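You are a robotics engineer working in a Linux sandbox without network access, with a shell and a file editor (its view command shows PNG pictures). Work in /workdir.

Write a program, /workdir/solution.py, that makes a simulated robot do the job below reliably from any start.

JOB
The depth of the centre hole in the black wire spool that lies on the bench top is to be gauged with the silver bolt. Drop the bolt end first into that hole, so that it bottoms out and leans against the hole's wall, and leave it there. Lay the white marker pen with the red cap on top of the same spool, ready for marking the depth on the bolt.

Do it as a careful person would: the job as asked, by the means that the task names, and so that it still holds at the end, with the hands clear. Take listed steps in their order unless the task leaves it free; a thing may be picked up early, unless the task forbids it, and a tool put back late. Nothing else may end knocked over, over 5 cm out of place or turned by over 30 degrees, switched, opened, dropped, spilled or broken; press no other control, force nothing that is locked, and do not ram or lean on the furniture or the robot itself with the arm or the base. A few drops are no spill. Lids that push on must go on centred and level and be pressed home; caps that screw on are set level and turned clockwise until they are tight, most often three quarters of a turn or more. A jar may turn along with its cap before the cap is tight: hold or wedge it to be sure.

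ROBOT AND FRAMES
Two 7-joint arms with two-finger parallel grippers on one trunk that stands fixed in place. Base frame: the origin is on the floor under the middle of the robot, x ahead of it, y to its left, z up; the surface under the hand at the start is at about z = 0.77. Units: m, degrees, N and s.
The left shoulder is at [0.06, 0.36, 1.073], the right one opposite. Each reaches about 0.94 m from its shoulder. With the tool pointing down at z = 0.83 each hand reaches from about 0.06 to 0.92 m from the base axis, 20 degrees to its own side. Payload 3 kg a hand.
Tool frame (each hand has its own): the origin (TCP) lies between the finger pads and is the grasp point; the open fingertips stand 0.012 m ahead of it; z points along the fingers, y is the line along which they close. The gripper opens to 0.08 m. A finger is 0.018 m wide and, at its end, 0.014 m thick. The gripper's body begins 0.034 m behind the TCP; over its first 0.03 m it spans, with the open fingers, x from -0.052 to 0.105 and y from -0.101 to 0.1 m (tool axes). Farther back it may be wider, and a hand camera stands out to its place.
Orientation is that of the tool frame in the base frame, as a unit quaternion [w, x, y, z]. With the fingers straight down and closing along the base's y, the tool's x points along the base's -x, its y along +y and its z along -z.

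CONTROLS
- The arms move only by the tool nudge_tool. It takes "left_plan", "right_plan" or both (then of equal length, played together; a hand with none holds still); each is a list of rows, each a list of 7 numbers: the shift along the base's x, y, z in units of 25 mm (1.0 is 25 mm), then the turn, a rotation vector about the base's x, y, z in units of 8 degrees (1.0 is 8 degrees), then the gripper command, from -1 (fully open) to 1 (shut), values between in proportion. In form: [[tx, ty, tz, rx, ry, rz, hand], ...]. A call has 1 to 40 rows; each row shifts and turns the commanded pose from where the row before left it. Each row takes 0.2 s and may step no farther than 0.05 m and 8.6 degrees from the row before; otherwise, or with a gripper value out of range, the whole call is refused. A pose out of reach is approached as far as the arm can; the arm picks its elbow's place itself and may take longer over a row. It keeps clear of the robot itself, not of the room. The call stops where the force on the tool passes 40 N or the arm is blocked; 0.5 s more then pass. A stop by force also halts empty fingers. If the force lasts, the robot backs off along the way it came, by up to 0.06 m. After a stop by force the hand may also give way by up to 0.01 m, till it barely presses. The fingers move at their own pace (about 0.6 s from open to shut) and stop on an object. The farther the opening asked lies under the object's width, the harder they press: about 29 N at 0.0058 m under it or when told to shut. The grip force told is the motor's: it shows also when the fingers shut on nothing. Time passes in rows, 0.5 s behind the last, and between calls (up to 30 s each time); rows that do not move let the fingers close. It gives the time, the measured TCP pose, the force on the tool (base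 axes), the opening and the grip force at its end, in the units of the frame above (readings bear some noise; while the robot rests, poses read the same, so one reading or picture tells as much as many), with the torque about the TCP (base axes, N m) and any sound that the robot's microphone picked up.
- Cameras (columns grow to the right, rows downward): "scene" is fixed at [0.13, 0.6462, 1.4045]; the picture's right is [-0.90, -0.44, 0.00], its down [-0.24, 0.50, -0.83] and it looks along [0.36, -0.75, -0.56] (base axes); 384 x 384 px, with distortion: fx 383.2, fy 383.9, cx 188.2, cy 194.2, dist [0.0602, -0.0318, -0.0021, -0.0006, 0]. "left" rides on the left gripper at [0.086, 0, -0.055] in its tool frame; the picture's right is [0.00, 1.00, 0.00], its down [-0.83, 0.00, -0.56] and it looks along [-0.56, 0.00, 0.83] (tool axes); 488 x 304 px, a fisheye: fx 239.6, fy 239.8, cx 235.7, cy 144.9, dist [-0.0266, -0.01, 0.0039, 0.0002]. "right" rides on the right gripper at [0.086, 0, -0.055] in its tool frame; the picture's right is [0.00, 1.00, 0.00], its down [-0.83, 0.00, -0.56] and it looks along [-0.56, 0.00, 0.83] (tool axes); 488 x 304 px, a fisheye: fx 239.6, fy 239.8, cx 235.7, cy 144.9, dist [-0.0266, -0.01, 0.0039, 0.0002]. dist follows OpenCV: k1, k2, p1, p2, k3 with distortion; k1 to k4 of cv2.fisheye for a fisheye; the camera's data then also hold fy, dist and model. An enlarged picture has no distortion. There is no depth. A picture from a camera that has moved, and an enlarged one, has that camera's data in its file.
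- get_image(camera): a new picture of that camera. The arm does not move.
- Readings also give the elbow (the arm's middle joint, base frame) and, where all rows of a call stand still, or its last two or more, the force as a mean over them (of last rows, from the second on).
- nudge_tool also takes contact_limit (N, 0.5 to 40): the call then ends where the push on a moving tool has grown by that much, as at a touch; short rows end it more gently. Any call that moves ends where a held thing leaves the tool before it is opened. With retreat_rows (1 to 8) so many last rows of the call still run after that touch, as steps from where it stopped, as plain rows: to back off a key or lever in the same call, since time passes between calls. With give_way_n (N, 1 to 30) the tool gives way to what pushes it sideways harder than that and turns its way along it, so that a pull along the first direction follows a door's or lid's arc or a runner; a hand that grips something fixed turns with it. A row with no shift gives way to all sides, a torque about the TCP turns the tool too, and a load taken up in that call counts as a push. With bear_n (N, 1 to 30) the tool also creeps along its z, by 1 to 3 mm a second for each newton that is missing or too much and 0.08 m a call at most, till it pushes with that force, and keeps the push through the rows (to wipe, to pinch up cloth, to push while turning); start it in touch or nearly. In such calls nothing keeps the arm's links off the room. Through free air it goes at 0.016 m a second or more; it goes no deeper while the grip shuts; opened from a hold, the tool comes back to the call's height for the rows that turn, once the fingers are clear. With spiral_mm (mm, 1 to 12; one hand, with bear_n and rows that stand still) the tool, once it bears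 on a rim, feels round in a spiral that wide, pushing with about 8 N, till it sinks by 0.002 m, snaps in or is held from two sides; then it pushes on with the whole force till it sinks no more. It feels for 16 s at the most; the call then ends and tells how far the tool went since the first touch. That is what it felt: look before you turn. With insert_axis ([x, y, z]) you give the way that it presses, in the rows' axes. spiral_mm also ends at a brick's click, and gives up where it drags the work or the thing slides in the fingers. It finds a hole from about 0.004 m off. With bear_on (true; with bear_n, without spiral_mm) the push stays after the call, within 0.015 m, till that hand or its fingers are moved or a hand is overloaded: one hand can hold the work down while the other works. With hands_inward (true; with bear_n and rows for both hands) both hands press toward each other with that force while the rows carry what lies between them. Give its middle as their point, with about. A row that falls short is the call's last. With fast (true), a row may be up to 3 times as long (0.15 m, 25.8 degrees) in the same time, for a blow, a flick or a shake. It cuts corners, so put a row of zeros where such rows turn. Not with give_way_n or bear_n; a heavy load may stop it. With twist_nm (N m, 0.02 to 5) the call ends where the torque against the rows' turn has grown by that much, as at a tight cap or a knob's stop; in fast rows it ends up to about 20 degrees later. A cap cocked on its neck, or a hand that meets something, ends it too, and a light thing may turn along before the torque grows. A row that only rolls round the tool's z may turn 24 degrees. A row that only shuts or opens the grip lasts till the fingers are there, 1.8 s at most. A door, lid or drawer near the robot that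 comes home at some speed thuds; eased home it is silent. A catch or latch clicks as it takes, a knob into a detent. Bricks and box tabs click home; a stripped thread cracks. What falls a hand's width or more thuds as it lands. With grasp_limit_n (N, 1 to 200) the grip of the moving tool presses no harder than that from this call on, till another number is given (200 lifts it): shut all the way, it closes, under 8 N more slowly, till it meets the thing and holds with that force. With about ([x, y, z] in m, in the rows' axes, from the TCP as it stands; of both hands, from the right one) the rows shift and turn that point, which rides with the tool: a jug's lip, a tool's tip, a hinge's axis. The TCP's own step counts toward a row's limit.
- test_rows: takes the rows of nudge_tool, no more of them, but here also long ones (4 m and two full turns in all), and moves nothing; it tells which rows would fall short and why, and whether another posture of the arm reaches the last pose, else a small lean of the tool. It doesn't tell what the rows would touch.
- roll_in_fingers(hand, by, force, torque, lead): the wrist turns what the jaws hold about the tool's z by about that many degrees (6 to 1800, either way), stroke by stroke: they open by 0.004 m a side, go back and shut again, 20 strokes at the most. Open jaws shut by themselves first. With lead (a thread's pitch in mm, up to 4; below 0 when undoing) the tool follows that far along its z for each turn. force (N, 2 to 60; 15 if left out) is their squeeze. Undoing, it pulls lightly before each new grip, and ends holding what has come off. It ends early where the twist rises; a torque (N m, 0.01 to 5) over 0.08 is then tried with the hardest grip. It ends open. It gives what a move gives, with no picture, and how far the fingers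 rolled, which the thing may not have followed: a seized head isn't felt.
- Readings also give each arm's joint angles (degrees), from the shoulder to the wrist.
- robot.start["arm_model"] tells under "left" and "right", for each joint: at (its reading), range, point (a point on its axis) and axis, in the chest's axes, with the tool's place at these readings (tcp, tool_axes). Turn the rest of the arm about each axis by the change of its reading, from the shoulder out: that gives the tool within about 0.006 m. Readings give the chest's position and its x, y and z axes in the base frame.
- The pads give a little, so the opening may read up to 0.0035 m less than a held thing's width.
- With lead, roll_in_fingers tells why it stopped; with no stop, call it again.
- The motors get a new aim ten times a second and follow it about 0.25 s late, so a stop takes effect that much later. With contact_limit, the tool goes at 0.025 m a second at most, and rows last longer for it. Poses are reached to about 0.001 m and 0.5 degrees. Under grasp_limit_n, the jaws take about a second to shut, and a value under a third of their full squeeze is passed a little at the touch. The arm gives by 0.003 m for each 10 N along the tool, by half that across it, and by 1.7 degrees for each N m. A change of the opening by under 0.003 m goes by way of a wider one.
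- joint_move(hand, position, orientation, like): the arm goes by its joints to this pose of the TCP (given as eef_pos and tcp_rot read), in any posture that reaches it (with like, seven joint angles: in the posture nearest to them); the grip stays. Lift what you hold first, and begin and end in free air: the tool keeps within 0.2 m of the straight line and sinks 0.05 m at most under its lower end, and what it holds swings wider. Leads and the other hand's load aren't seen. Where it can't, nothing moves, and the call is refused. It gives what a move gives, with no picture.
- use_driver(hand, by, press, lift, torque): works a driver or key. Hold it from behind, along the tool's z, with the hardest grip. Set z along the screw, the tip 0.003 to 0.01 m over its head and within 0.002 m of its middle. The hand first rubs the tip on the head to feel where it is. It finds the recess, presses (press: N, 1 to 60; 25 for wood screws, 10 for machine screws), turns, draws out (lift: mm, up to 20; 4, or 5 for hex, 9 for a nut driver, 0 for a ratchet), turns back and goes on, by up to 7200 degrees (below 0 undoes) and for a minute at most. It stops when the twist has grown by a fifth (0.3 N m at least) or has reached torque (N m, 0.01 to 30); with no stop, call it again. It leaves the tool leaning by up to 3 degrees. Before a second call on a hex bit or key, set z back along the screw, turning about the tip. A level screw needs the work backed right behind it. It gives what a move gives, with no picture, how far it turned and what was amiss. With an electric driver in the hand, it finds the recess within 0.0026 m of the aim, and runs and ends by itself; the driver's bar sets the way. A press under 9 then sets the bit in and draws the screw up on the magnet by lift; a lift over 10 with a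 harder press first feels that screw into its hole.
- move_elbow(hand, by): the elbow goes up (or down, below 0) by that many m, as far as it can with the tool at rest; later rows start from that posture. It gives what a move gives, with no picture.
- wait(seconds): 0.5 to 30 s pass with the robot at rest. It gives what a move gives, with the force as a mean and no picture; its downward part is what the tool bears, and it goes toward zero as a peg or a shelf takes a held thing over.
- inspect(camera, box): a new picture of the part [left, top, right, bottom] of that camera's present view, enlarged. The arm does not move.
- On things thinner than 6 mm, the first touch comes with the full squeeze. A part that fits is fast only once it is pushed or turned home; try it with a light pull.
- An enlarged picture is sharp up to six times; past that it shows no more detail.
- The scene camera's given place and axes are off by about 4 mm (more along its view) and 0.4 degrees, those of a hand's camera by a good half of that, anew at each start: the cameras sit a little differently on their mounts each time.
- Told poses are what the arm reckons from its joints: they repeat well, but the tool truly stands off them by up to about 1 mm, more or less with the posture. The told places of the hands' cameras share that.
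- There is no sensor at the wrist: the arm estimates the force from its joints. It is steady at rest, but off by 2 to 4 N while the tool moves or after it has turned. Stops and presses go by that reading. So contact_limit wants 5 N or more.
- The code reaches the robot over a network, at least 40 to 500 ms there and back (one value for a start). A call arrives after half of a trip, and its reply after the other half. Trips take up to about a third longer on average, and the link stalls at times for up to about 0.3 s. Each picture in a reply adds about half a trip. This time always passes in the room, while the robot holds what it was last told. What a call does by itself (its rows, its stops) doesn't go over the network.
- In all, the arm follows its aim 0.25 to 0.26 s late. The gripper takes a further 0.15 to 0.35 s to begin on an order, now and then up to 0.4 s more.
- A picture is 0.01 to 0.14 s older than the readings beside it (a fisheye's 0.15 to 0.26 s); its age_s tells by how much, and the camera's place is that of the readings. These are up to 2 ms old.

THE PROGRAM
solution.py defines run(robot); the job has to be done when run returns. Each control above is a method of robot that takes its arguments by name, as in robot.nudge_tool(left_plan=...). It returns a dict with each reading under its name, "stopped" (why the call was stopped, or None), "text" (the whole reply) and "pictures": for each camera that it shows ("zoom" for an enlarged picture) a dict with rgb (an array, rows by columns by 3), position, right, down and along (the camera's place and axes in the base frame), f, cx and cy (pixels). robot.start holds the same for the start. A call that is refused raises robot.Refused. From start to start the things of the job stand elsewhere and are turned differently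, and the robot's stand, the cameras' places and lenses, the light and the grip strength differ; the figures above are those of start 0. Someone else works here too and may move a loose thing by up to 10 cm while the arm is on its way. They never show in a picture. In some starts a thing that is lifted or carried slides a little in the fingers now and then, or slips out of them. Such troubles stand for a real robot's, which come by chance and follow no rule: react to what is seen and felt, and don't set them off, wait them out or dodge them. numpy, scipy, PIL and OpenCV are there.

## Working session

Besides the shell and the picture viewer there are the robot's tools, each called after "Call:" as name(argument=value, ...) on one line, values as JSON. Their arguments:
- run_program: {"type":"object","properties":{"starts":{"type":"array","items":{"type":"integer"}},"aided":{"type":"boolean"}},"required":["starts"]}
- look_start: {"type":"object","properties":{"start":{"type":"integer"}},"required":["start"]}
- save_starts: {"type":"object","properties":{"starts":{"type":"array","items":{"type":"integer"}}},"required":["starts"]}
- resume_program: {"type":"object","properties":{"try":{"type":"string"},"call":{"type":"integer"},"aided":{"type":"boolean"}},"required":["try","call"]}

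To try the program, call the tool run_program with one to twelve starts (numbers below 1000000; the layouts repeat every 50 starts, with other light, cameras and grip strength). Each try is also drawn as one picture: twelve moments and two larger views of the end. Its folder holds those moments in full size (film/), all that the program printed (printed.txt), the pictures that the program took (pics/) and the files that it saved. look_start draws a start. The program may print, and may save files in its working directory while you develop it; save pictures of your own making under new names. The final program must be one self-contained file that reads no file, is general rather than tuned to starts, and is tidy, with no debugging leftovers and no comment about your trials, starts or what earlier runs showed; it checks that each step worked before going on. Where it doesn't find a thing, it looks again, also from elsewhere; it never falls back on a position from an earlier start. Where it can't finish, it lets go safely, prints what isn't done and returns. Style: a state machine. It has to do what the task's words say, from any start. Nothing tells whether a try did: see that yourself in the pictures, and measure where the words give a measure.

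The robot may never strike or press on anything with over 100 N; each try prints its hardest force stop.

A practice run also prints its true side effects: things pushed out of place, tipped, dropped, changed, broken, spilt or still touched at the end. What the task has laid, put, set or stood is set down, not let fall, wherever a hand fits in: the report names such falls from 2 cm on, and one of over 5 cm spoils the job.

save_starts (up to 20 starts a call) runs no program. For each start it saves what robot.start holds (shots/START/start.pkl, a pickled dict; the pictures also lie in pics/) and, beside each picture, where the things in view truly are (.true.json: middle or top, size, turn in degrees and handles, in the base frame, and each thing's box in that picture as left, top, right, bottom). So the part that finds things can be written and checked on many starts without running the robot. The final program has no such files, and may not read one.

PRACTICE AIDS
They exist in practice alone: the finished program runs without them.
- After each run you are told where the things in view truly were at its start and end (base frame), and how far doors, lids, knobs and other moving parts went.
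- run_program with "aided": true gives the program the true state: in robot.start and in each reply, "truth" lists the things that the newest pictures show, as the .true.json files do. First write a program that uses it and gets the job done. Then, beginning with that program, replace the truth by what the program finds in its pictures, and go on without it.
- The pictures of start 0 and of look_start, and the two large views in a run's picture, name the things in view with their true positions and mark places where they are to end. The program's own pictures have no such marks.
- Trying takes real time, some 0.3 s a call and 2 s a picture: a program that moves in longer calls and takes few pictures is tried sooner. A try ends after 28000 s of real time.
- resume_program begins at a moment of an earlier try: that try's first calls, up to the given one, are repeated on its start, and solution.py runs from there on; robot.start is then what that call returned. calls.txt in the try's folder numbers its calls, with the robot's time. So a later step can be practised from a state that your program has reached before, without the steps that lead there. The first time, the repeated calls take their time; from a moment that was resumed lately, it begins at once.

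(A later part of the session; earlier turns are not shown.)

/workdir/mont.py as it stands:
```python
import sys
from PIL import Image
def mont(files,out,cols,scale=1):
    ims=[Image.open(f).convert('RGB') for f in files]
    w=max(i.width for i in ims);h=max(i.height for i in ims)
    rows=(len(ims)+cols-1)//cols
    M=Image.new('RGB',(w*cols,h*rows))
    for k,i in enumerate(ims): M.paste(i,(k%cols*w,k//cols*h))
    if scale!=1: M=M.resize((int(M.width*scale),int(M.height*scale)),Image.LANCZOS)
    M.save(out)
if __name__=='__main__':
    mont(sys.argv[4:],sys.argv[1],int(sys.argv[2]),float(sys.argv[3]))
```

View /workdir/m1.png

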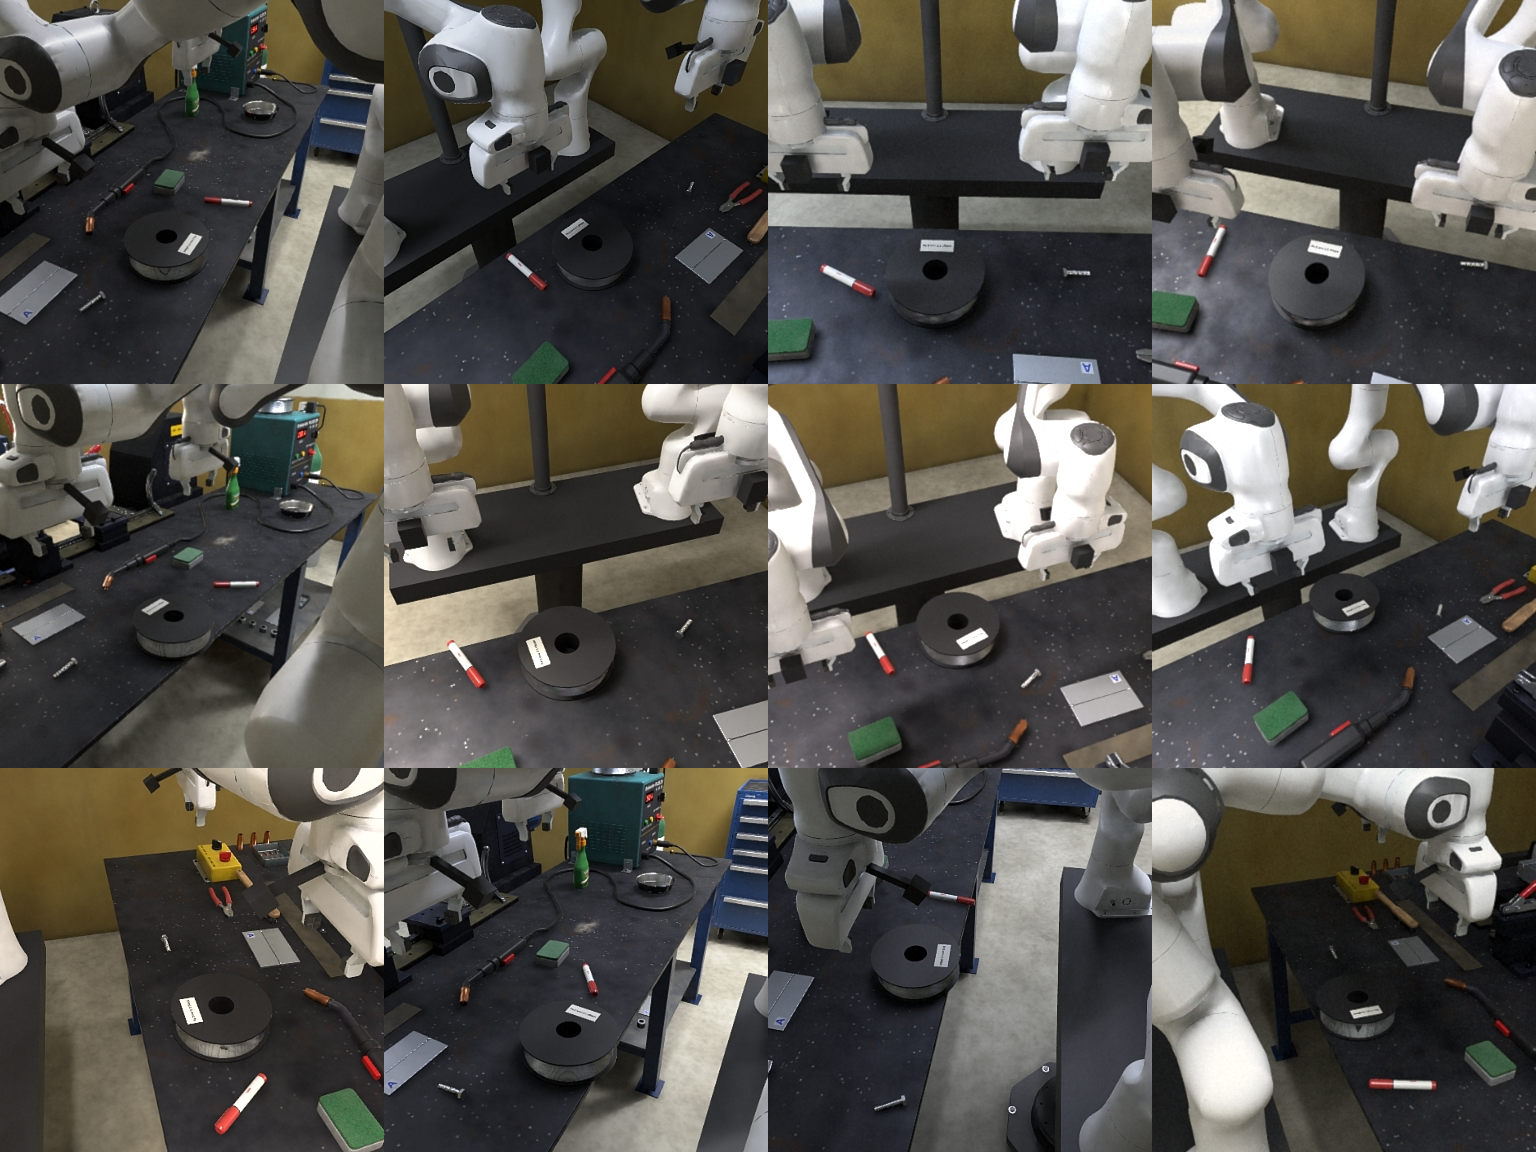

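View /workdir/m2.png

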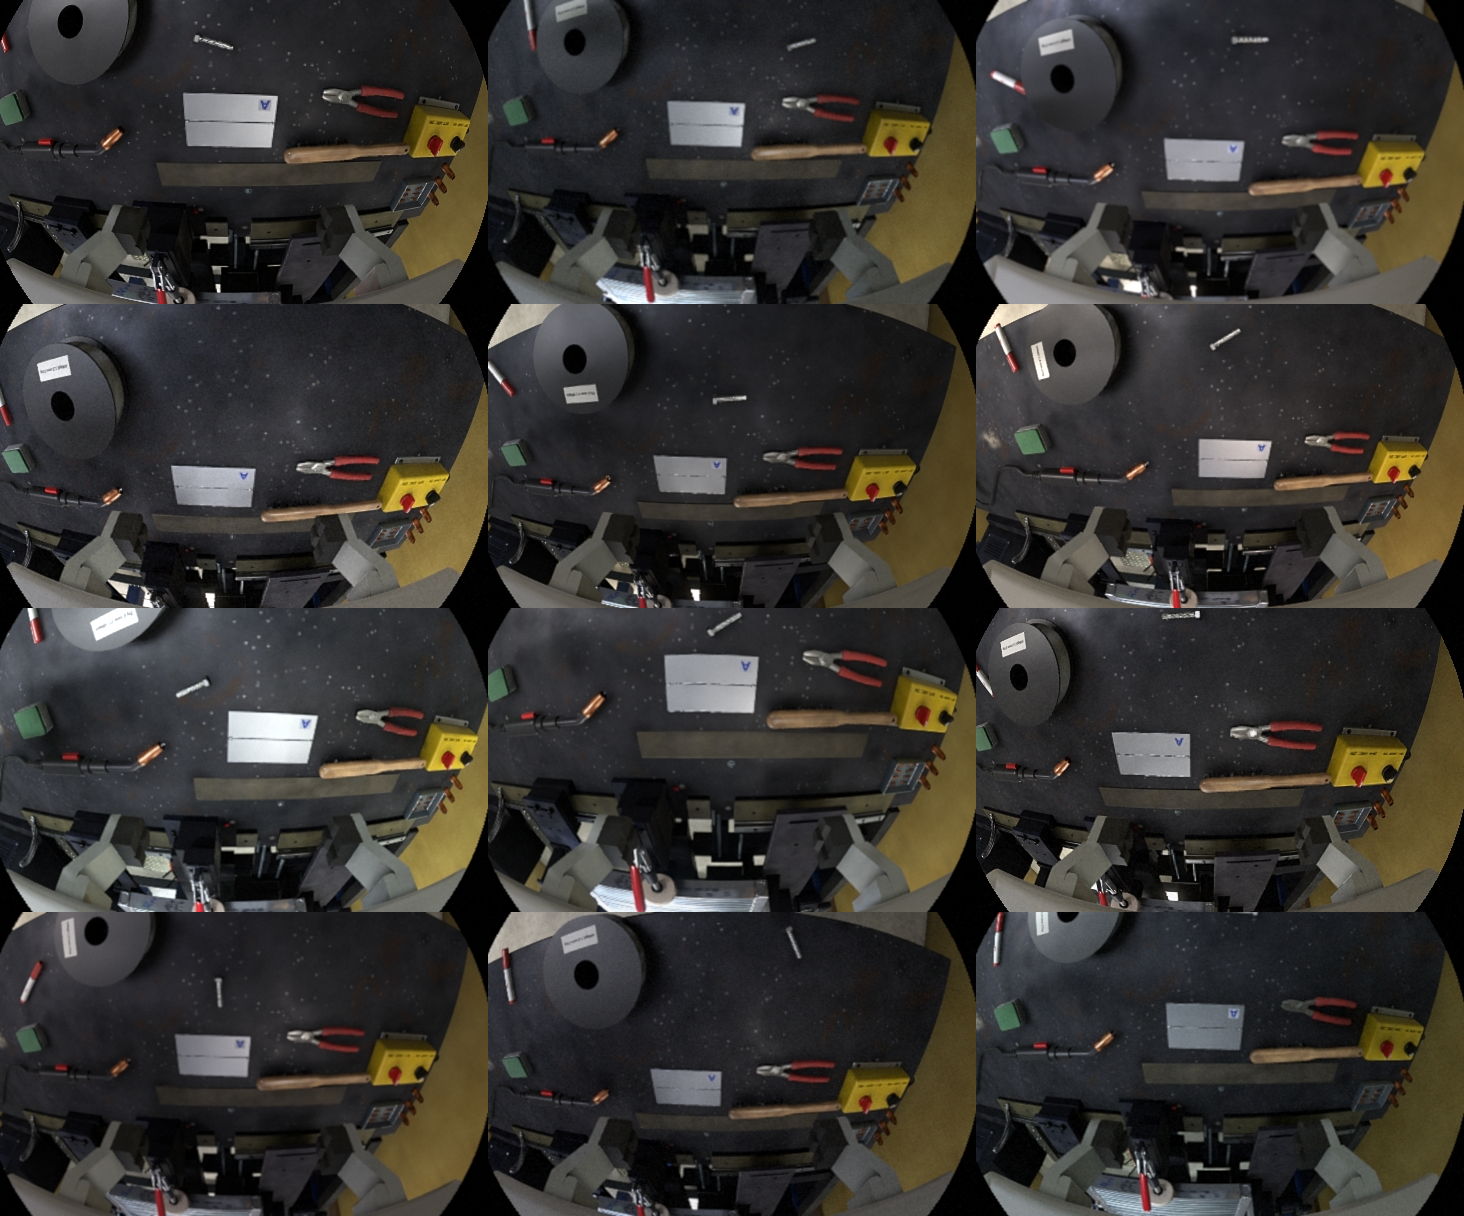

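```bash
cd /workdir; cat > base.py <<'E'
import numpy as np, cv2, pickle
from scipy.spatial.transform import Rotation as Rot
DOWN=np.diag([-1.,1,-1])
def rot(axis,deg): return Rot.from_rotvec(np.radians(deg)*np.asarray(axis,float)).as_matrix()
def tool(yaw=0,pitch=0):
    return rot([0,0,1],yaw)@rot([0,1,0],pitch)@DOWN
class Bot:
    def __init__(s,robot): s.r=robot; s.st=robot.start; s.grip={'left':-1,'right':-1}; s.n=0
    def pose(s,h):
        q=s.st[h+'_tcp_rot']; return np.array(s.st[h+'_eef_pos']),Rot.from_quat([*q[1:],q[0]]).as_matrix()
    def rows(s,h,p,R,step=.04,turn=8):
        p0,R0=s.pose(h); d=np.array(p)-p0; w=np.degrees(Rot.from_matrix(R@R0.T).as_rotvec())
        n=int(max(1,np.ceil(np.linalg.norm(d)/step),np.ceil(np.linalg.norm(w)/turn)))
        return [[*(d/n/.025),*(w/n/8),s.grip[h]]]*n
    def go(s,h,p,R,step=.04,**k):
        rows=[[float(x) for x in r] for r in s.rows(h,p,R,step)]
        s.st=s.r.nudge_tool(**{h+'_plan':rows},**k)
        p1,R1=s.pose(h)
        print('go',h,np.round(p,4),'err',np.round((p1-p)*1000,1),np.degrees(Rot.from_matrix(R@R1.T).magnitude()).round(2),s.st['stopped'],list(s.st.get('pictures',{})),s.st[h+'_joint angles'],s.st[h+'_contact_force'],s.st[h+'_gripper_width'])
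        return s.st
    def keep(s,rep,name):
        pickle.dump(rep,open(f'{name}.pkl','wb'))
def project(c,P):
    d=np.atleast_2d(P)-c['position']; x=d@c['right'];y=d@c['down'];z=d@c['along']
    m=c.get('model')
    if m=='fisheye':
        r=np.hypot(x,y)+1e-12; t=np.arctan2(r,z);k=c['dist']
        td=t*(1+k[0]*t**2+k[1]*t**4+k[2]*t**6+k[3]*t**8); a=x/r*td;b=y/r*td
    else:
        a=x/z;b=y/z
        if m=='radial':
            k1,k2,p1,p2,k3=c['dist'];r2=a*a+b*b;g=1+k1*r2+k2*r2**2+k3*r2**3
            a,b=a*g+2*p1*a*b+p2*(r2+2*a*a),b*g+p1*(r2+2*b*b)+2*p2*a*b
    return np.stack([c['cx']+c['f']*a,c['cy']+c.get('fy',c['f'])*b],-1)
E
cat base.py > solution.py; cat >> solution.py <<'E'
def run(robot):
    b=Bot(robot)
    T={t['name']:t for t in (robot.start['truth']['things'] if isinstance(robot.start['truth'],dict) else robot.start['truth'])}
    def look(h,P,height,name,half):
        R=tool(0,34)
        p=np.array(P)+[0,0,height]-R@np.array([.086,0,-.055])
        b.go(h,p,R)
        r=robot.get_image(camera=h); b.keep(r,name)
        u,v=project(r['pictures'][h],P)[0]
        r=robot.inspect(camera=h,box=[int(u-half),int(v-half),int(u+half),int(v+half)]); b.keep(r,name+'z')
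        print(r['text'],{k:(v if k!='rgb' else v.shape) for k,v in r['pictures']['zoom'].items()}, list(r))
    look('left',T['bolt']['centre'],.2,'bolt',50)
    print(b.st['text'])
    look('right',T['marker pen']['centre'],.2,'marker',100)
    look('left',T['welding wire spool']['centre'],.25,'spool',60)
    b.go('left',[.5,.25,1.0],tool(0,0))
    # side view of the left hand from the right camera
    R=rot([1,0,0],60)@tool(0,34)
    b.go('right',[.5,-.12,1.02],R)
    r=robot.get_image(camera='right'); b.keep(r,'side')
    r=robot.get_image(camera='scene'); b.keep(r,'scene')
    u,v=project(r['pictures']['scene'],[.5,.25,1.04])[0]
    r=robot.inspect(camera='scene',box=[int(max(0,u-90)),int(v-90),int(u+90),int(v+90)]); b.keep(r,'scenez')
E
```

```text
(no output)
```

Call:
run_program(starts=[0], aided=true)

```text
start 0: the program ran to its end; ended at 11 s after 14 calls; force stops 0; side effects: none; picture: runs/004_start0/film.png
truly, at the start (base frame, m): bolt middle [0.548, 0.254, 0.779], turned 70.0 degrees; welding wire spool middle [0.48, 0.05, 0.797], turned -90.0 degrees; marker pen middle [0.42, -0.208, 0.779], turned 17.0 degrees; aluminium test plate middle [0.68, 0.275, 0.773], turned -92.0 degrees; abrasive sponge middle [0.615, -0.22, 0.786]; wire brush middle [0.725, 0.5, 0.79], turned -86.0 degrees; pliers middle [0.622, 0.509, 0.778], turned -94.0 degrees; gas nozzle middle [0.7, 0.062, 0.788], turned -145.0 degrees; rusty steel flat bar middle [0.8, 0.365, 0.772], turned -90.0 degrees; front push clamp lever middle [0.927, 0.143, 0.969], turned to -0.0 degrees (shut 0.0, open 72.0); torch trigger middle [0.707, -0.133, 0.788], slid to -0.0 (shut 0.0, open 0.005); welding torch middle [0.711, -0.101, 0.788], turned -145.0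 degrees; front push clamp link middle [0.939, 0.143, 0.938], turned to -0.0 degrees (shut 0.0, open 36.0)
truly, at the end (base frame, m): bolt middle [0.548, 0.254, 0.779], turned 70.0 degrees; welding wire spool middle [0.48, 0.05, 0.797], turned -90.0 degrees; marker pen middle [0.42, -0.208, 0.779], turned 17.0 degrees; abrasive sponge middle [0.615, -0.22, 0.786]; aluminium test plate middle [0.68, 0.275, 0.773], turned -92.0 degrees; torch trigger middle [0.707, -0.133, 0.788], slid to -0.0 (shut 0.0, open 0.005); welding torch middle [0.711, -0.101, 0.788], turned -145.0 degrees; gas nozzle middle [0.7, 0.062, 0.788], turned -145.0 degrees; pliers middle [0.622, 0.509, 0.778], turned -94.0 degrees; wire brush middle [0.725, 0.5, 0.79], turned -86.0 degrees; rusty steel flat bar middle [0.8, 0.365, 0.772], turned -90.0 degrees; front push clamp lever middle [0.927, 0.143, 0.969], turned to -0.0 degrees (shut 0.0, open 72.0)
truly, parts that move: front push clamp lever turns from 0 (shut) to 72 (open) degrees: -0 at the start, -0 to -0 on the way, -0 at the end; torch trigger slides from 0 (shut) to 5 (open) mm: -0 at the start, -0 to -0 on the way, -0 at the end; front push clamp link turns from 0 (shut) to 36 (open) degrees: -0 at the start, -0 to -0 on the way, -0 at the end; arc switch turns from 0 (shut) to 60 (open) degrees: 0 at the start, 0 to 0 on the way, 0 at the end
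.6, 8.5] [0.2, 1.3, -0.8] 0.08
4.72 times; it has an f, cx and cy of its own {'position': array([0.548 , 0.2545, 0.9783]), 'right': array([0.0016, 1.    , 0.0026]), 'down': array([ 1.    , -0.0016,  0.0023]), 'along': array([ 0.0023,  0.0026, -1.    ]), 'f': 1130.4, 'cx': 252.4, 'cy': 248.3, 'age_s': 0.214, 'rgb': (488, 488, 3)} ['stopped', 'text', '4.72 times; it has an f, cx and cy of its own', 'truth', 'pictures']
clock: 1.6
left_eef_pos: [0.5883, 0.2539, 0.8863]
left_tcp_rot: [-0.294, 0.0, 0.956, 0.001]
left_contact_force: [0.2, 1.3, -0.8]
left_torque: [-0.15, -0.03, 0.27]
left_gripper_width: 0.08
left_grip_force: 0.0
left_joint angles: [6.1, 32.1, 3.8, 99.2, 3.5, 82.6, 8.5]
left_elbow: [0.2961, 0.3289, 1.2969]
right_eef_pos: [0.5205, -0.2083, 1.1295]
right_tcp_rot: [0.001, 0.0, 1.0, -0.001]
right_contact_force: [0.1, -2.0, -0.8]
right_torque: [0.2, -0.05, 0.0]
right_gripper_width: 0.08
right_grip_force: 0.0
right_joint angles: [10.3, -13.1, 7.4, 124.3, 1.7, 68.6, 16.8]
right_elbow: [0.066, -0.348, 1.399]
left joints allow a turn about the tool's z of: [260.0, -120.0]
chest position: [-0.0005, 0.0, 1.073]
chest axes: [[1.0, 0.0, 0.0005], [0.0, 1.0, 0.0001], [-0.0005, -0.0001, 1.0]]
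go right [ 0.4605 -0.208   0.8853] err [-0.2  0.2 -0.4] 0.26 None [] [10.1, 15.4, 7.0, 126.6, 8.1, 71.0, 12.2] [1.5, 0.3, 1.7] 0.08
2.12 times; it has an f, cx and cy of its own {'position': array([ 0.4193, -0.2081,  0.9787]), 'right': array([-4.e-03,  1.e+00,  8.e-04]), 'down': array([1.    , 0.004 , 0.0059]), 'along': array([ 5.9e-03,  8.0e-04, -1.0e+00]), 'f': 507.5, 'cx': 245.8, 'cy': 246.4, 'age_s': 0.156, 'rgb': (488, 488, 3)} ['stopped', 'text', '2.12 times; it has an f, cx and cy of its own', 'truth', 'pictures']
go left [0.5205 0.05   0.9533] err [0.9 0.3 0.2] 0.23 None [] [18.1, 27.2, 12.1, 97.6, 10.7, 85.8, 26.7] [2.7, 2.2, -1.0] 0.08
3.87 times; it has an f, cx and cy of its own {'position': array([0.4797, 0.05  , 1.0462]), 'right': array([0.0017, 1.    , 0.0032]), 'down': array([ 1.    , -0.0017,  0.0023]), 'along': array([ 0.0023,  0.0032, -1.    ]), 'f': 927.8, 'cx': 251.1, 'cy': 251.9, 'age_s': 0.231, 'rgb': (488, 488, 3)} ['stopped', 'text', '3.87 times; it has an f, cx and cy of its own', 'truth', 'pictures']
go left [0.5  0.25 1.  ] err [-0.6  0.1 -1.1] 0.8 None [] [9.6, -10.7, 4.2, 142.2, 2.0, 48.6, 12.1] [0.3, 1.7, -1.0] 0.08
go right [ 0.5  -0.12  1.02] err [ 0.3 -0.3  1.2] 0.42 None [] [-2.2, 14.5, 11.8, 117.4, 51.1, 91.6, -30.0] [0.9, 1.8, -0.2] 0.08
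```

```bash
cd /workdir; ls runs/004_start0 runs/004_start0/pics; cat runs/004_start0/calls.txt | cut -c1-200; python mont.py m1.png 3 1 runs/004_start0/pics/*.png
```

```text
runs/004_start0:
bolt.pkl
boltz.pkl
calls.txt
film
film.png
marker.pkl
markerz.pkl
pics
printed.txt
scene.pkl
scenez.pkl
side.pkl
solution.py
spool.pkl
spoolz.pkl

runs/004_start0/pics:
000_left.json
000_left.png
000_right.json
000_right.png
000_scene.json
000_scene.png
002_left.json
002_left.png
003_zoom.json
003_zoom.png
005_right.json
005_right.png
006_zoom.json
006_zoom.png
009_left.json
009_left.png
010_zoom.json
010_zoom.png
013_right.json
013_right.png
014_scene.json
014_scene.png
015_zoom.json
015_zoom.png
1 1.6 s nudge_tool
2 1.7 s get_image
3 1.9 s inspect
4 4.0 s nudge_tool
5 4.1 s get_image
6 4.2 s inspect
7 6.2 s nudge_tool
8 6.3 s get_image
9 6.5 s inspect
10 8.4 s nudge_tool
11 10.6 s nudge_tool
12 10.8 s get_image
13 10.9 s get_image
14 11.1 s inspect
```

View /workdir/m1.png

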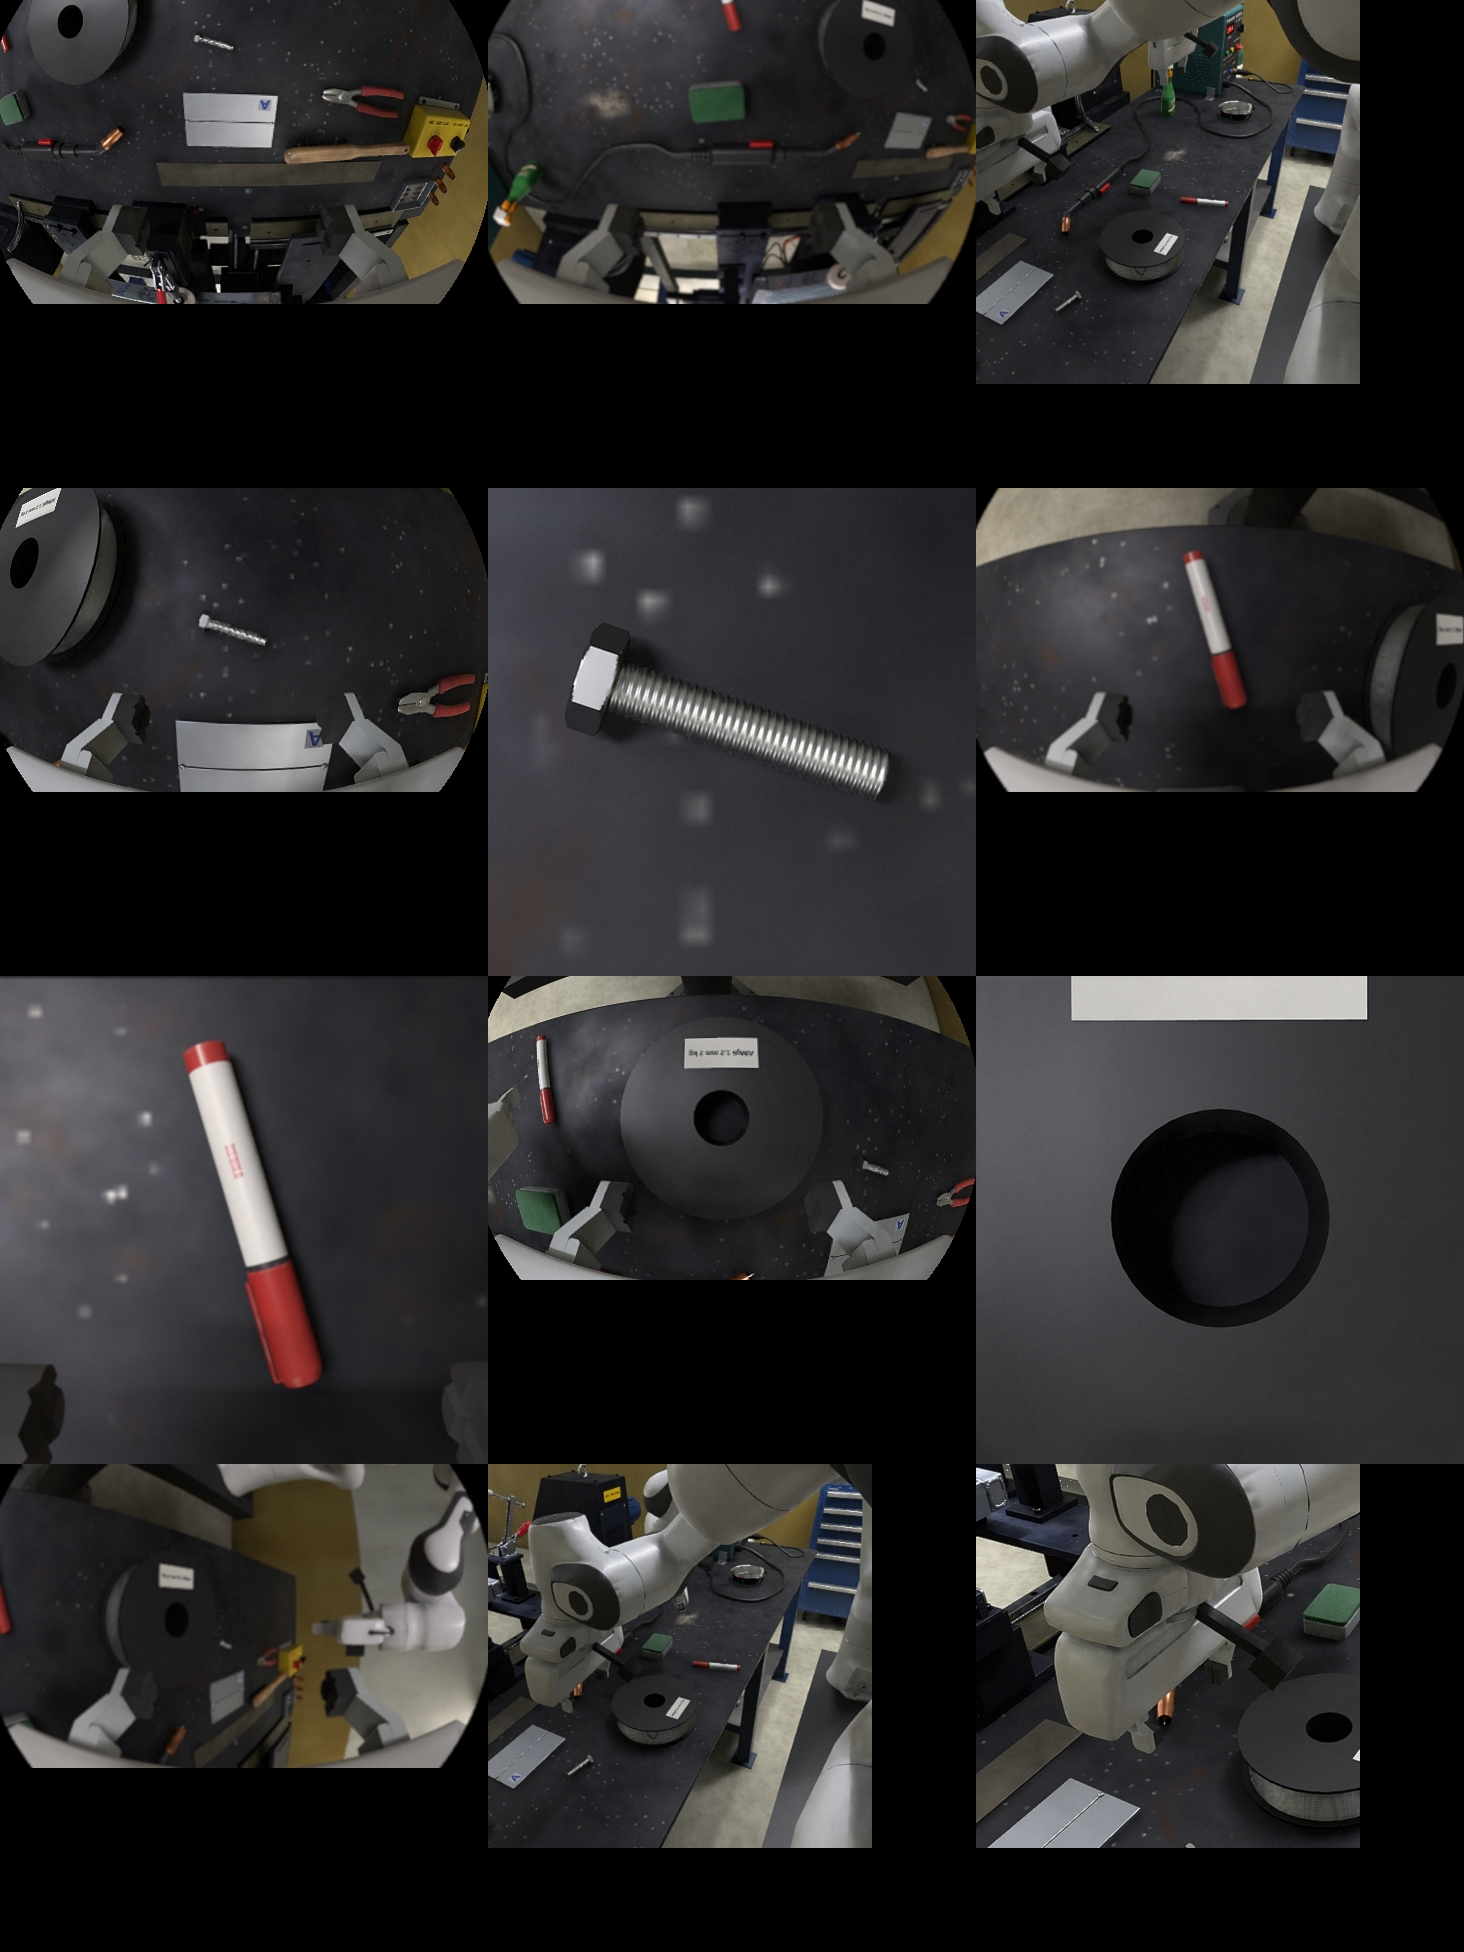

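```bash
cd /workdir; cat base.py > solution.py; cat >> solution.py <<'E'
def run(robot):
    b=Bot(robot)
    S=np.array([.48,.05,.825])
    b.grip['left']=.75
    b.go('left',[.5,.15,1.0],tool(0,0))
    R=rot([1,0,0],90)@tool(0,34)
    b.go('right',np.array([.47,-.25,1.034])-R@np.array([.086,0,-.055]),R)
    r=robot.inspect(camera='right',box=[160,70,310,220]); b.keep(r,'side')
    b.go('left',[.47,.05,1.0],tool(-90,0))
    r=robot.inspect(camera='right',box=[140,50,330,240]); b.keep(r,'front')
    r=robot.inspect(camera='right',box=[180,105,260,185]); b.keep(r,'front2')
    b.go('right',[.5,-.35,1.1],tool(0,0))
    def touch(name,xy,R,z0,z1):
        b.go('left',[*xy,.93],R); b.go('left',[*xy,z0],R)
        b.go('left',[*xy,z1],R,step=.002,contact_limit=5)
        print('TOUCH',name,b.pose('left')[0],b.st['stopped'],b.st['left_contact_force'],b.st['left_torque'])
        b.go('left',[*xy,.93],R)
    touch('table',[.42,.3],tool(0,0),.795,.77)
    touch('body y over spool',[.48,.2],tool(0,0),.805,.775)
    touch('camera over spool',[.48,.22],tool(90,0),.815,.775)
    touch('-x side .035 from spool',[.48,.185],tool(-90,0),.805,.775)
    touch('-x side .025 from spool',[.48,.175],tool(-90,0),.805,.775)
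    touch('-x side .018 from spool',[.48,.168],tool(-90,0),.805,.775)
    b.go('left',[.48,.15,.95],tool(20,0))
    touch('tilt 70',S[:2],tool(90,70),.875,.82)
    touch('tilt 55',S[:2],tool(90,55),.865,.81)
    print(robot.test_rows(left_plan=[[0,0,0,0,0,10,0],[0,0,0,0,0,10,0]]))
E
```

```text
(no output)
```

Call:
run_program(starts=[0], aided=true)

```text
start 0: the program crashed; ended at 40 s after 22 calls; force stops 1, the hardest at 40 N; side effects: none; picture: runs/005_start0/film.png
truly, at the start (base frame, m): bolt middle [0.548, 0.254, 0.779], turned 70.0 degrees; welding wire spool middle [0.48, 0.05, 0.797], turned -90.0 degrees; marker pen middle [0.42, -0.208, 0.779], turned 17.0 degrees; aluminium test plate middle [0.68, 0.275, 0.773], turned -92.0 degrees; abrasive sponge middle [0.615, -0.22, 0.786]; wire brush middle [0.725, 0.5, 0.79], turned -86.0 degrees; pliers middle [0.622, 0.509, 0.778], turned -94.0 degrees; gas nozzle middle [0.7, 0.062, 0.788], turned -145.0 degrees; rusty steel flat bar middle [0.8, 0.365, 0.772], turned -90.0 degrees; front push clamp lever middle [0.927, 0.143, 0.969], turned to -0.0 degrees (shut 0.0, open 72.0); torch trigger middle [0.707, -0.133, 0.788], slid to -0.0 (shut 0.0, open 0.005); welding torch middle [0.711, -0.101, 0.788], turned -145.0 degrees; front push clamp link middle [0.939, 0.143, 0.938], turned to -0.0 degrees (shut 0.0, open 36.0)
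truly, at the end (base frame, m): bolt middle [0.548, 0.254, 0.779], turned 70.0 degrees; welding wire spool middle [0.48, 0.05, 0.797], turned -90.0 degrees; marker pen middle [0.42, -0.208, 0.779], turned 17.0 degrees; aluminium test plate middle [0.68, 0.275, 0.773], turned -92.0 degrees; gas nozzle middle [0.7, 0.062, 0.788], turned -145.0 degrees; abrasive sponge middle [0.615, -0.22, 0.786]; pliers middle [0.622, 0.509, 0.778], turned -94.0 degrees; wire brush middle [0.725, 0.5, 0.79], turned -86.0 degrees; rusty steel flat bar middle [0.8, 0.365, 0.772], turned -90.0 degrees; torch trigger middle [0.707, -0.133, 0.788], slid to -0.0 (shut 0.0, open 0.005); welding torch middle [0.711, -0.101, 0.788], turned -145.0 degrees
truly, parts that move: front push clamp lever turns from 0 (shut) to 72 (open) degrees: -0 at the start, -0 to -0 on the way, -0 at the end; torch trigger slides from 0 (shut) to 5 (open) mm: -0 at the start, -0 to -0 on the way, -0 at the end; front push clamp link turns from 0 (shut) to 36 (open) degrees: -0 at the start, -0 to -0 on the way, -0 at the end
l [0.4805 0.2005 0.7904] stopped in row 10 (left hand): the force on the tool changed by as much as was asked; the commanded pose now lies on the row's line, as far along as the tool got [0.7, -0.7, 0.2] [0.02, 0.0, -0.14]
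go left [0.48 0.2  0.93] err [-0.3  0.1 -0.4] 0.28 None [] [2.9, -3.6, 18.2, 146.2, 1.4, 37.3, 19.8] [-0.2, -2.7, -1.3] 0.0097
go left [0.48 0.22 0.93] err [-0.1  0.9  0.6] 0.36 None [] [-1.7, -4.7, 20.3, 147.3, 2.6, 37.5, 106.5] [1.5, 0.2, -0.6] 0.0097
go left [0.48  0.22  0.815] err [-0.8 -0.9  0.5] 0.36 None [] [0.3, 14.3, 16.0, 147.7, -11.5, 18.8, 116.5] [1.5, 0.0, -1.4] 0.0097
go left [0.48  0.22  0.775] err [-0.7 -0.1  7.4] 0.3 stopped in row 19 (left hand): the force on the tool changed by as much as was asked; the commanded pose now lies on the row's line, as far along as the tool got [] [22.4, 19.6, -3.0, 147.0, 4.4, 13.1, 105.5] [-0.3, -0.1, 1.2] 0.0097
TOUCH camera over spool [0.4793 0.2199 0.7824] stopped in row 19 (left hand): the force on the tool changed by as much as was asked; the commanded pose now lies on the row's line, as far along as the tool got [-0.3, -0.1, 1.2] [0.09, -0.15, -0.04]
go left [0.48 0.22 0.93] err [ 0.  -0.7 -0.7] 0.16 None [] [24.1, -4.3, -5.6, 147.4, -0.7, 36.9, 109.2] [1.4, 0.9, -0.1] 0.0097
go left [0.48  0.185 0.93 ] err [ 0.5 22.9 -0.4] 119.55 None [] [-73.2, -98.7, 78.9, 139.2, 87.5, 103.9, 118.6] [0.5, 2.3, 1.5] 0.0097
go left [0.48  0.185 0.805] err [  0.3  24.1 124.6] 119.55 None [] [-73.2, -98.7, 78.9, 139.4, 87.3, 103.9, 118.5] [0.5, 1.6, 0.7] 0.0097
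Traceback (most recent call last):
  File "solution.py", line 55, in run
    touch('-x side .035 from spool',[.48,.185],tool(-90,0),.805,.775)
    ~~~~~^^^^^^^^^^^^^^^^^^^^^^^^^^^^^^^^^^^^^^^^^^^^^^^^^^^^^^^^^^^^
  File "solution.py", line 49, in touch
    b.go('left',[*xy,z1],R,step=.002,contact_limit=5)
    ~~~~^^^^^^^^^^^^^^^^^^^^^^^^^^^^^^^^^^^^^^^^^^^^^
  File "solution.py", line 17, in go
    s.st=s.r.nudge_tool(**{h+'_plan':rows},**k)
         ~~~~~~~~~~~~~~^^^^^^^^^^^^^^^^^^^^^^^^
Refused: the rows must be a list of 1 to 40 entries
```

```bash
cd /workdir; cut -c1-330 runs/005_start0/printed.txt | head -24; python mont.py m1.png 3 1 runs/005_start0/pics/*zoom.png
```

```text
go left [0.5  0.15 1.  ] err [-0.3  0.  -0.1] 0.2 None [] [13.2, -5.1, 12.2, 135.6, 1.3, 49.4, 24.6] [-0.1, 2.4, -0.9] 0.0097
go right [ 0.5105 -0.1563  1.034 ] err [-0.5 -0.5  1.1] 0.29 None [] [4.0, 23.4, -4.2, 113.9, 64.7, 113.5, -53.3] [0.3, 1.7, -1.4] 0.08
go left [0.47 0.05 1.  ] err [0.5 0.  0.3] 0.18 None [] [21.1, -0.7, 16.0, 130.5, 0.1, 50.2, -53.1] [-0.6, -0.3, -0.4] 0.0097
go right [ 0.5  -0.35  1.1 ] err [-0.2 -0.2  1.2] 0.11 None [] [0.7, -20.0, 0.5, 135.3, 0.2, 64.6, 1.2] [0.9, 1.4, -0.9] 0.08
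go left [0.42 0.3  0.93] err [-0.3  0.9  0.3] 0.2 None [] [1.9, -17.6, 8.2, 161.3, 4.3, 36.2, 6.3] [-0.1, 1.9, -1.1] 0.0097
go left [0.42  0.3   0.795] err [ 0.2 -0.3  0.9] 0.34 None [] [1.5, 10.3, 6.2, 161.0, -7.2, 8.6, 14.5] [1.0, 2.5, -0.8] 0.0097
go left [0.42 0.3  0.77] err [-0.2 -0.3 12.4] 0.28 stopped in row 9 (left hand): the force on the tool passed its limit at 40 N (the readings are from after the stop); the commanded pose is now the measured one [] [3.0, 13.3, 4.3, 160.4, -8.8, 6.2, 15.8] [0.2, 0.1, -1.0] 0.0097
TOUCH table [0.4198 0.2997 0.7824] stopped in row 9 (left hand): the force on the tool passed its limit at 40 N (the readings are from after the stop); the commanded pose is now the measured one [0.2, 0.1, -1.0] [-0.05, -0.04, -0.26]
go left [0.42 0.3  0.93] err [-0.4 -0.2 -0.4] 0.26 None [] [0.1, -17.7, 10.4, 161.5, 5.3, 35.9, 5.6] [0.3, -1.2, -1.0] 0.0097
go left [0.48 0.2  0.93] err [ 0.2 -0.4  0.1] 0.47 None [] [3.1, -3.5, 17.9, 146.1, 1.8, 37.3, 19.9] [0.5, 0.0, 0.2] 0.0097
go left [0.48  0.2   0.805] err [0.4 0.1 0.4] 0.11 None [] [5.5, 16.7, 13.1, 146.0, -12.0, 18.0, 29.4] [-0.4, 0.8, 1.2] 0.0097
go left [0.48  0.2   0.775] err [ 0.5  0.5 15.4] 0.28 stopped in row 10 (left hand): the force on the tool changed by as much as was asked; the commanded pose now lies on the row's line, as far along as the tool got [] [6.6, 19.3, 11.6, 145.6, -13.6, 15.8, 30.5] [0.7, -0.7, 0.2] 0.0097
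TOUCH body y over spool [0.4805 0.2005 0.7904] stopped in row 10 (left hand): the force on the tool changed by as much as was asked; the commanded pose now lies on the row's line, as far along as the tool got [0.7, -0.7, 0.2] [0.02, 0.0, -0.14]
go left [0.48 0.2  0.93] err [-0.3  0.1 -0.4] 0.28 None [] [2.9, -3.6, 18.2, 146.2, 1.4, 37.3, 19.8] [-0.2, -2.7, -1.3] 0.0097
go left [0.48 0.22 0.93] err [-0.1  0.9  0.6] 0.36 None [] [-1.7, -4.7, 20.3, 147.3, 2.6, 37.5, 106.5] [1.5, 0.2, -0.6] 0.0097
go left [0.48  0.22  0.815] err [-0.8 -0.9  0.5] 0.36 None [] [0.3, 14.3, 16.0, 147.7, -11.5, 18.8, 116.5] [1.5, 0.0, -1.4] 0.0097
go left [0.48  0.22  0.775] err [-0.7 -0.1  7.4] 0.3 stopped in row 19 (left hand): the force on the tool changed by as much as was asked; the commanded pose now lies on the row's line, as far along as the tool got [] [22.4, 19.6, -3.0, 147.0, 4.4, 13.1, 105.5] [-0.3, -0.1, 1.2] 0.0097
TOUCH camera over spool [0.4793 0.2199 0.7824] stopped in row 19 (left hand): the force on the tool changed by as much as was asked; the commanded pose now lies on the row's line, as far along as the tool got [-0.3, -0.1, 1.2] [0.09, -0.15, -0.04]
go left [0.48 0.22 0.93] err [ 0.  -0.7 -0.7] 0.16 None [] [24.1, -4.3, -5.6, 147.4, -0.7, 36.9, 109.2] [1.4, 0.9, -0.1] 0.0097
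go left [0.48  0.185 0.93 ] err [ 0.5 22.9 -0.4] 119.55 None [] [-73.2, -98.7, 78.9, 139.2, 87.5, 103.9, 118.6] [0.5, 2.3, 1.5] 0.0097
go left [0.48  0.185 0.805] err [  0.3  24.1 124.6] 119.55 None [] [-73.2, -98.7, 78.9, 139.4, 87.3, 103.9, 118.5] [0.5, 1.6, 0.7] 0.0097
Traceback (most recent call last):
```

View /workdir/m1.png

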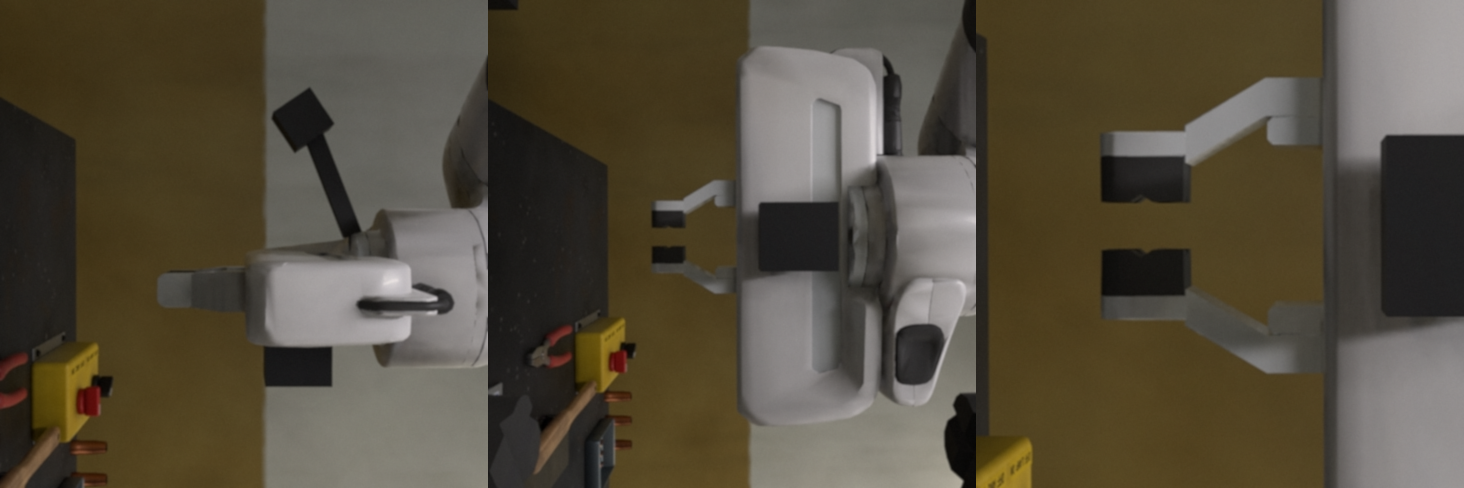

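```bash
cd /workdir; cat > t1.py <<'E'
from base import *
def back(c,uv,y):
    d=c['along']+c['right']*(uv[0]-c['cx'])/c['f']+c['down']*(uv[1]-c['cy'])/c['f']
    return c['position']+d*(y-c['position'][1])/d[1]
c=pickle.load(open('runs/005_start0/side.pkl','rb'))['pictures']['zoom']
tcp=np.array([.4997,.15,.9999])
for n,uv,dy in [('tip',(158,273),-.018),('tip',(158,306),-.018),('base',(246,268),-.03),('base',(246,311),-.03),('box',(265,386),-.02),('box',(332,386),-.02),('cam',(272,118),-.014),('cam',(296,152),-.014),('cam',(309,88),-.014),('cam',(333,123),-.014),('body',(250,345),-.09),('body',(250,260),-.09),('wrist',(380,363),0),('wrist',(380,210),0)]:
    print(n,np.round(DOWN.T@(back(c,uv,.15+dy)-tcp),4))
c=pickle.load(open('runs/005_start0/front2.pkl','rb'))['pictures']['zoom']
tcp=np.array([.4705,.05,1.0003]);R=tool(-90,0)
for n,uv,dy in [('tip',(125,132),-.009),('tip',(125,202),-.009),('tip',(125,250),-.009),('tip',(125,318),-.009),('pad',(211,132),-.009),('pad',(211,318),-.009),('knee',(290,78),-.01),('knee',(290,372),-.01),('body',(347,78),-.01),('box',(406,135),-.052),('box',(406,316),-.052)]:
    print(n,np.round(R.T@(back(c,uv,.05+dy)-tcp),4))
E
python t1.py; python mont.py m2.png 3 1 shots/{21,29,31,43,28,36,35,38,42,44,15,4}/pics/000_left.png
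```

```text
tip [ 0.0126 -0.018   0.0105]
tip [-0.0048 -0.018   0.0104]
base [ 0.0159 -0.03   -0.036 ]
base [-0.0062 -0.03   -0.036 ]
box [-0.0466 -0.02   -0.0462]
box [-0.0466 -0.02   -0.0815]
cam [ 0.0953 -0.014  -0.0497]
cam [ 0.0772 -0.014  -0.0626]
cam [ 0.1114 -0.014  -0.0694]
cam [ 0.0928 -0.014  -0.0823]
body [-0.0149 -0.09   -0.0375]
body [ 0.0216 -0.09   -0.0374]
wrist [-0.0378  0.     -0.1105]
wrist [ 0.047   0.     -0.1102]
tip [-0.009  -0.0227  0.0092]
tip [-0.009  -0.0083  0.0092]
tip [-0.009   0.0015  0.0091]
tip [-0.009   0.0154  0.0091]
pad [-0.009  -0.0227 -0.0084]
pad [-0.009   0.0154 -0.0085]
knee [-0.01   -0.0337 -0.0246]
knee [-0.01    0.0263 -0.0247]
body [-0.01   -0.0337 -0.0362]
box [-0.052  -0.0192 -0.0463]
box [-0.052   0.0124 -0.0464]
```

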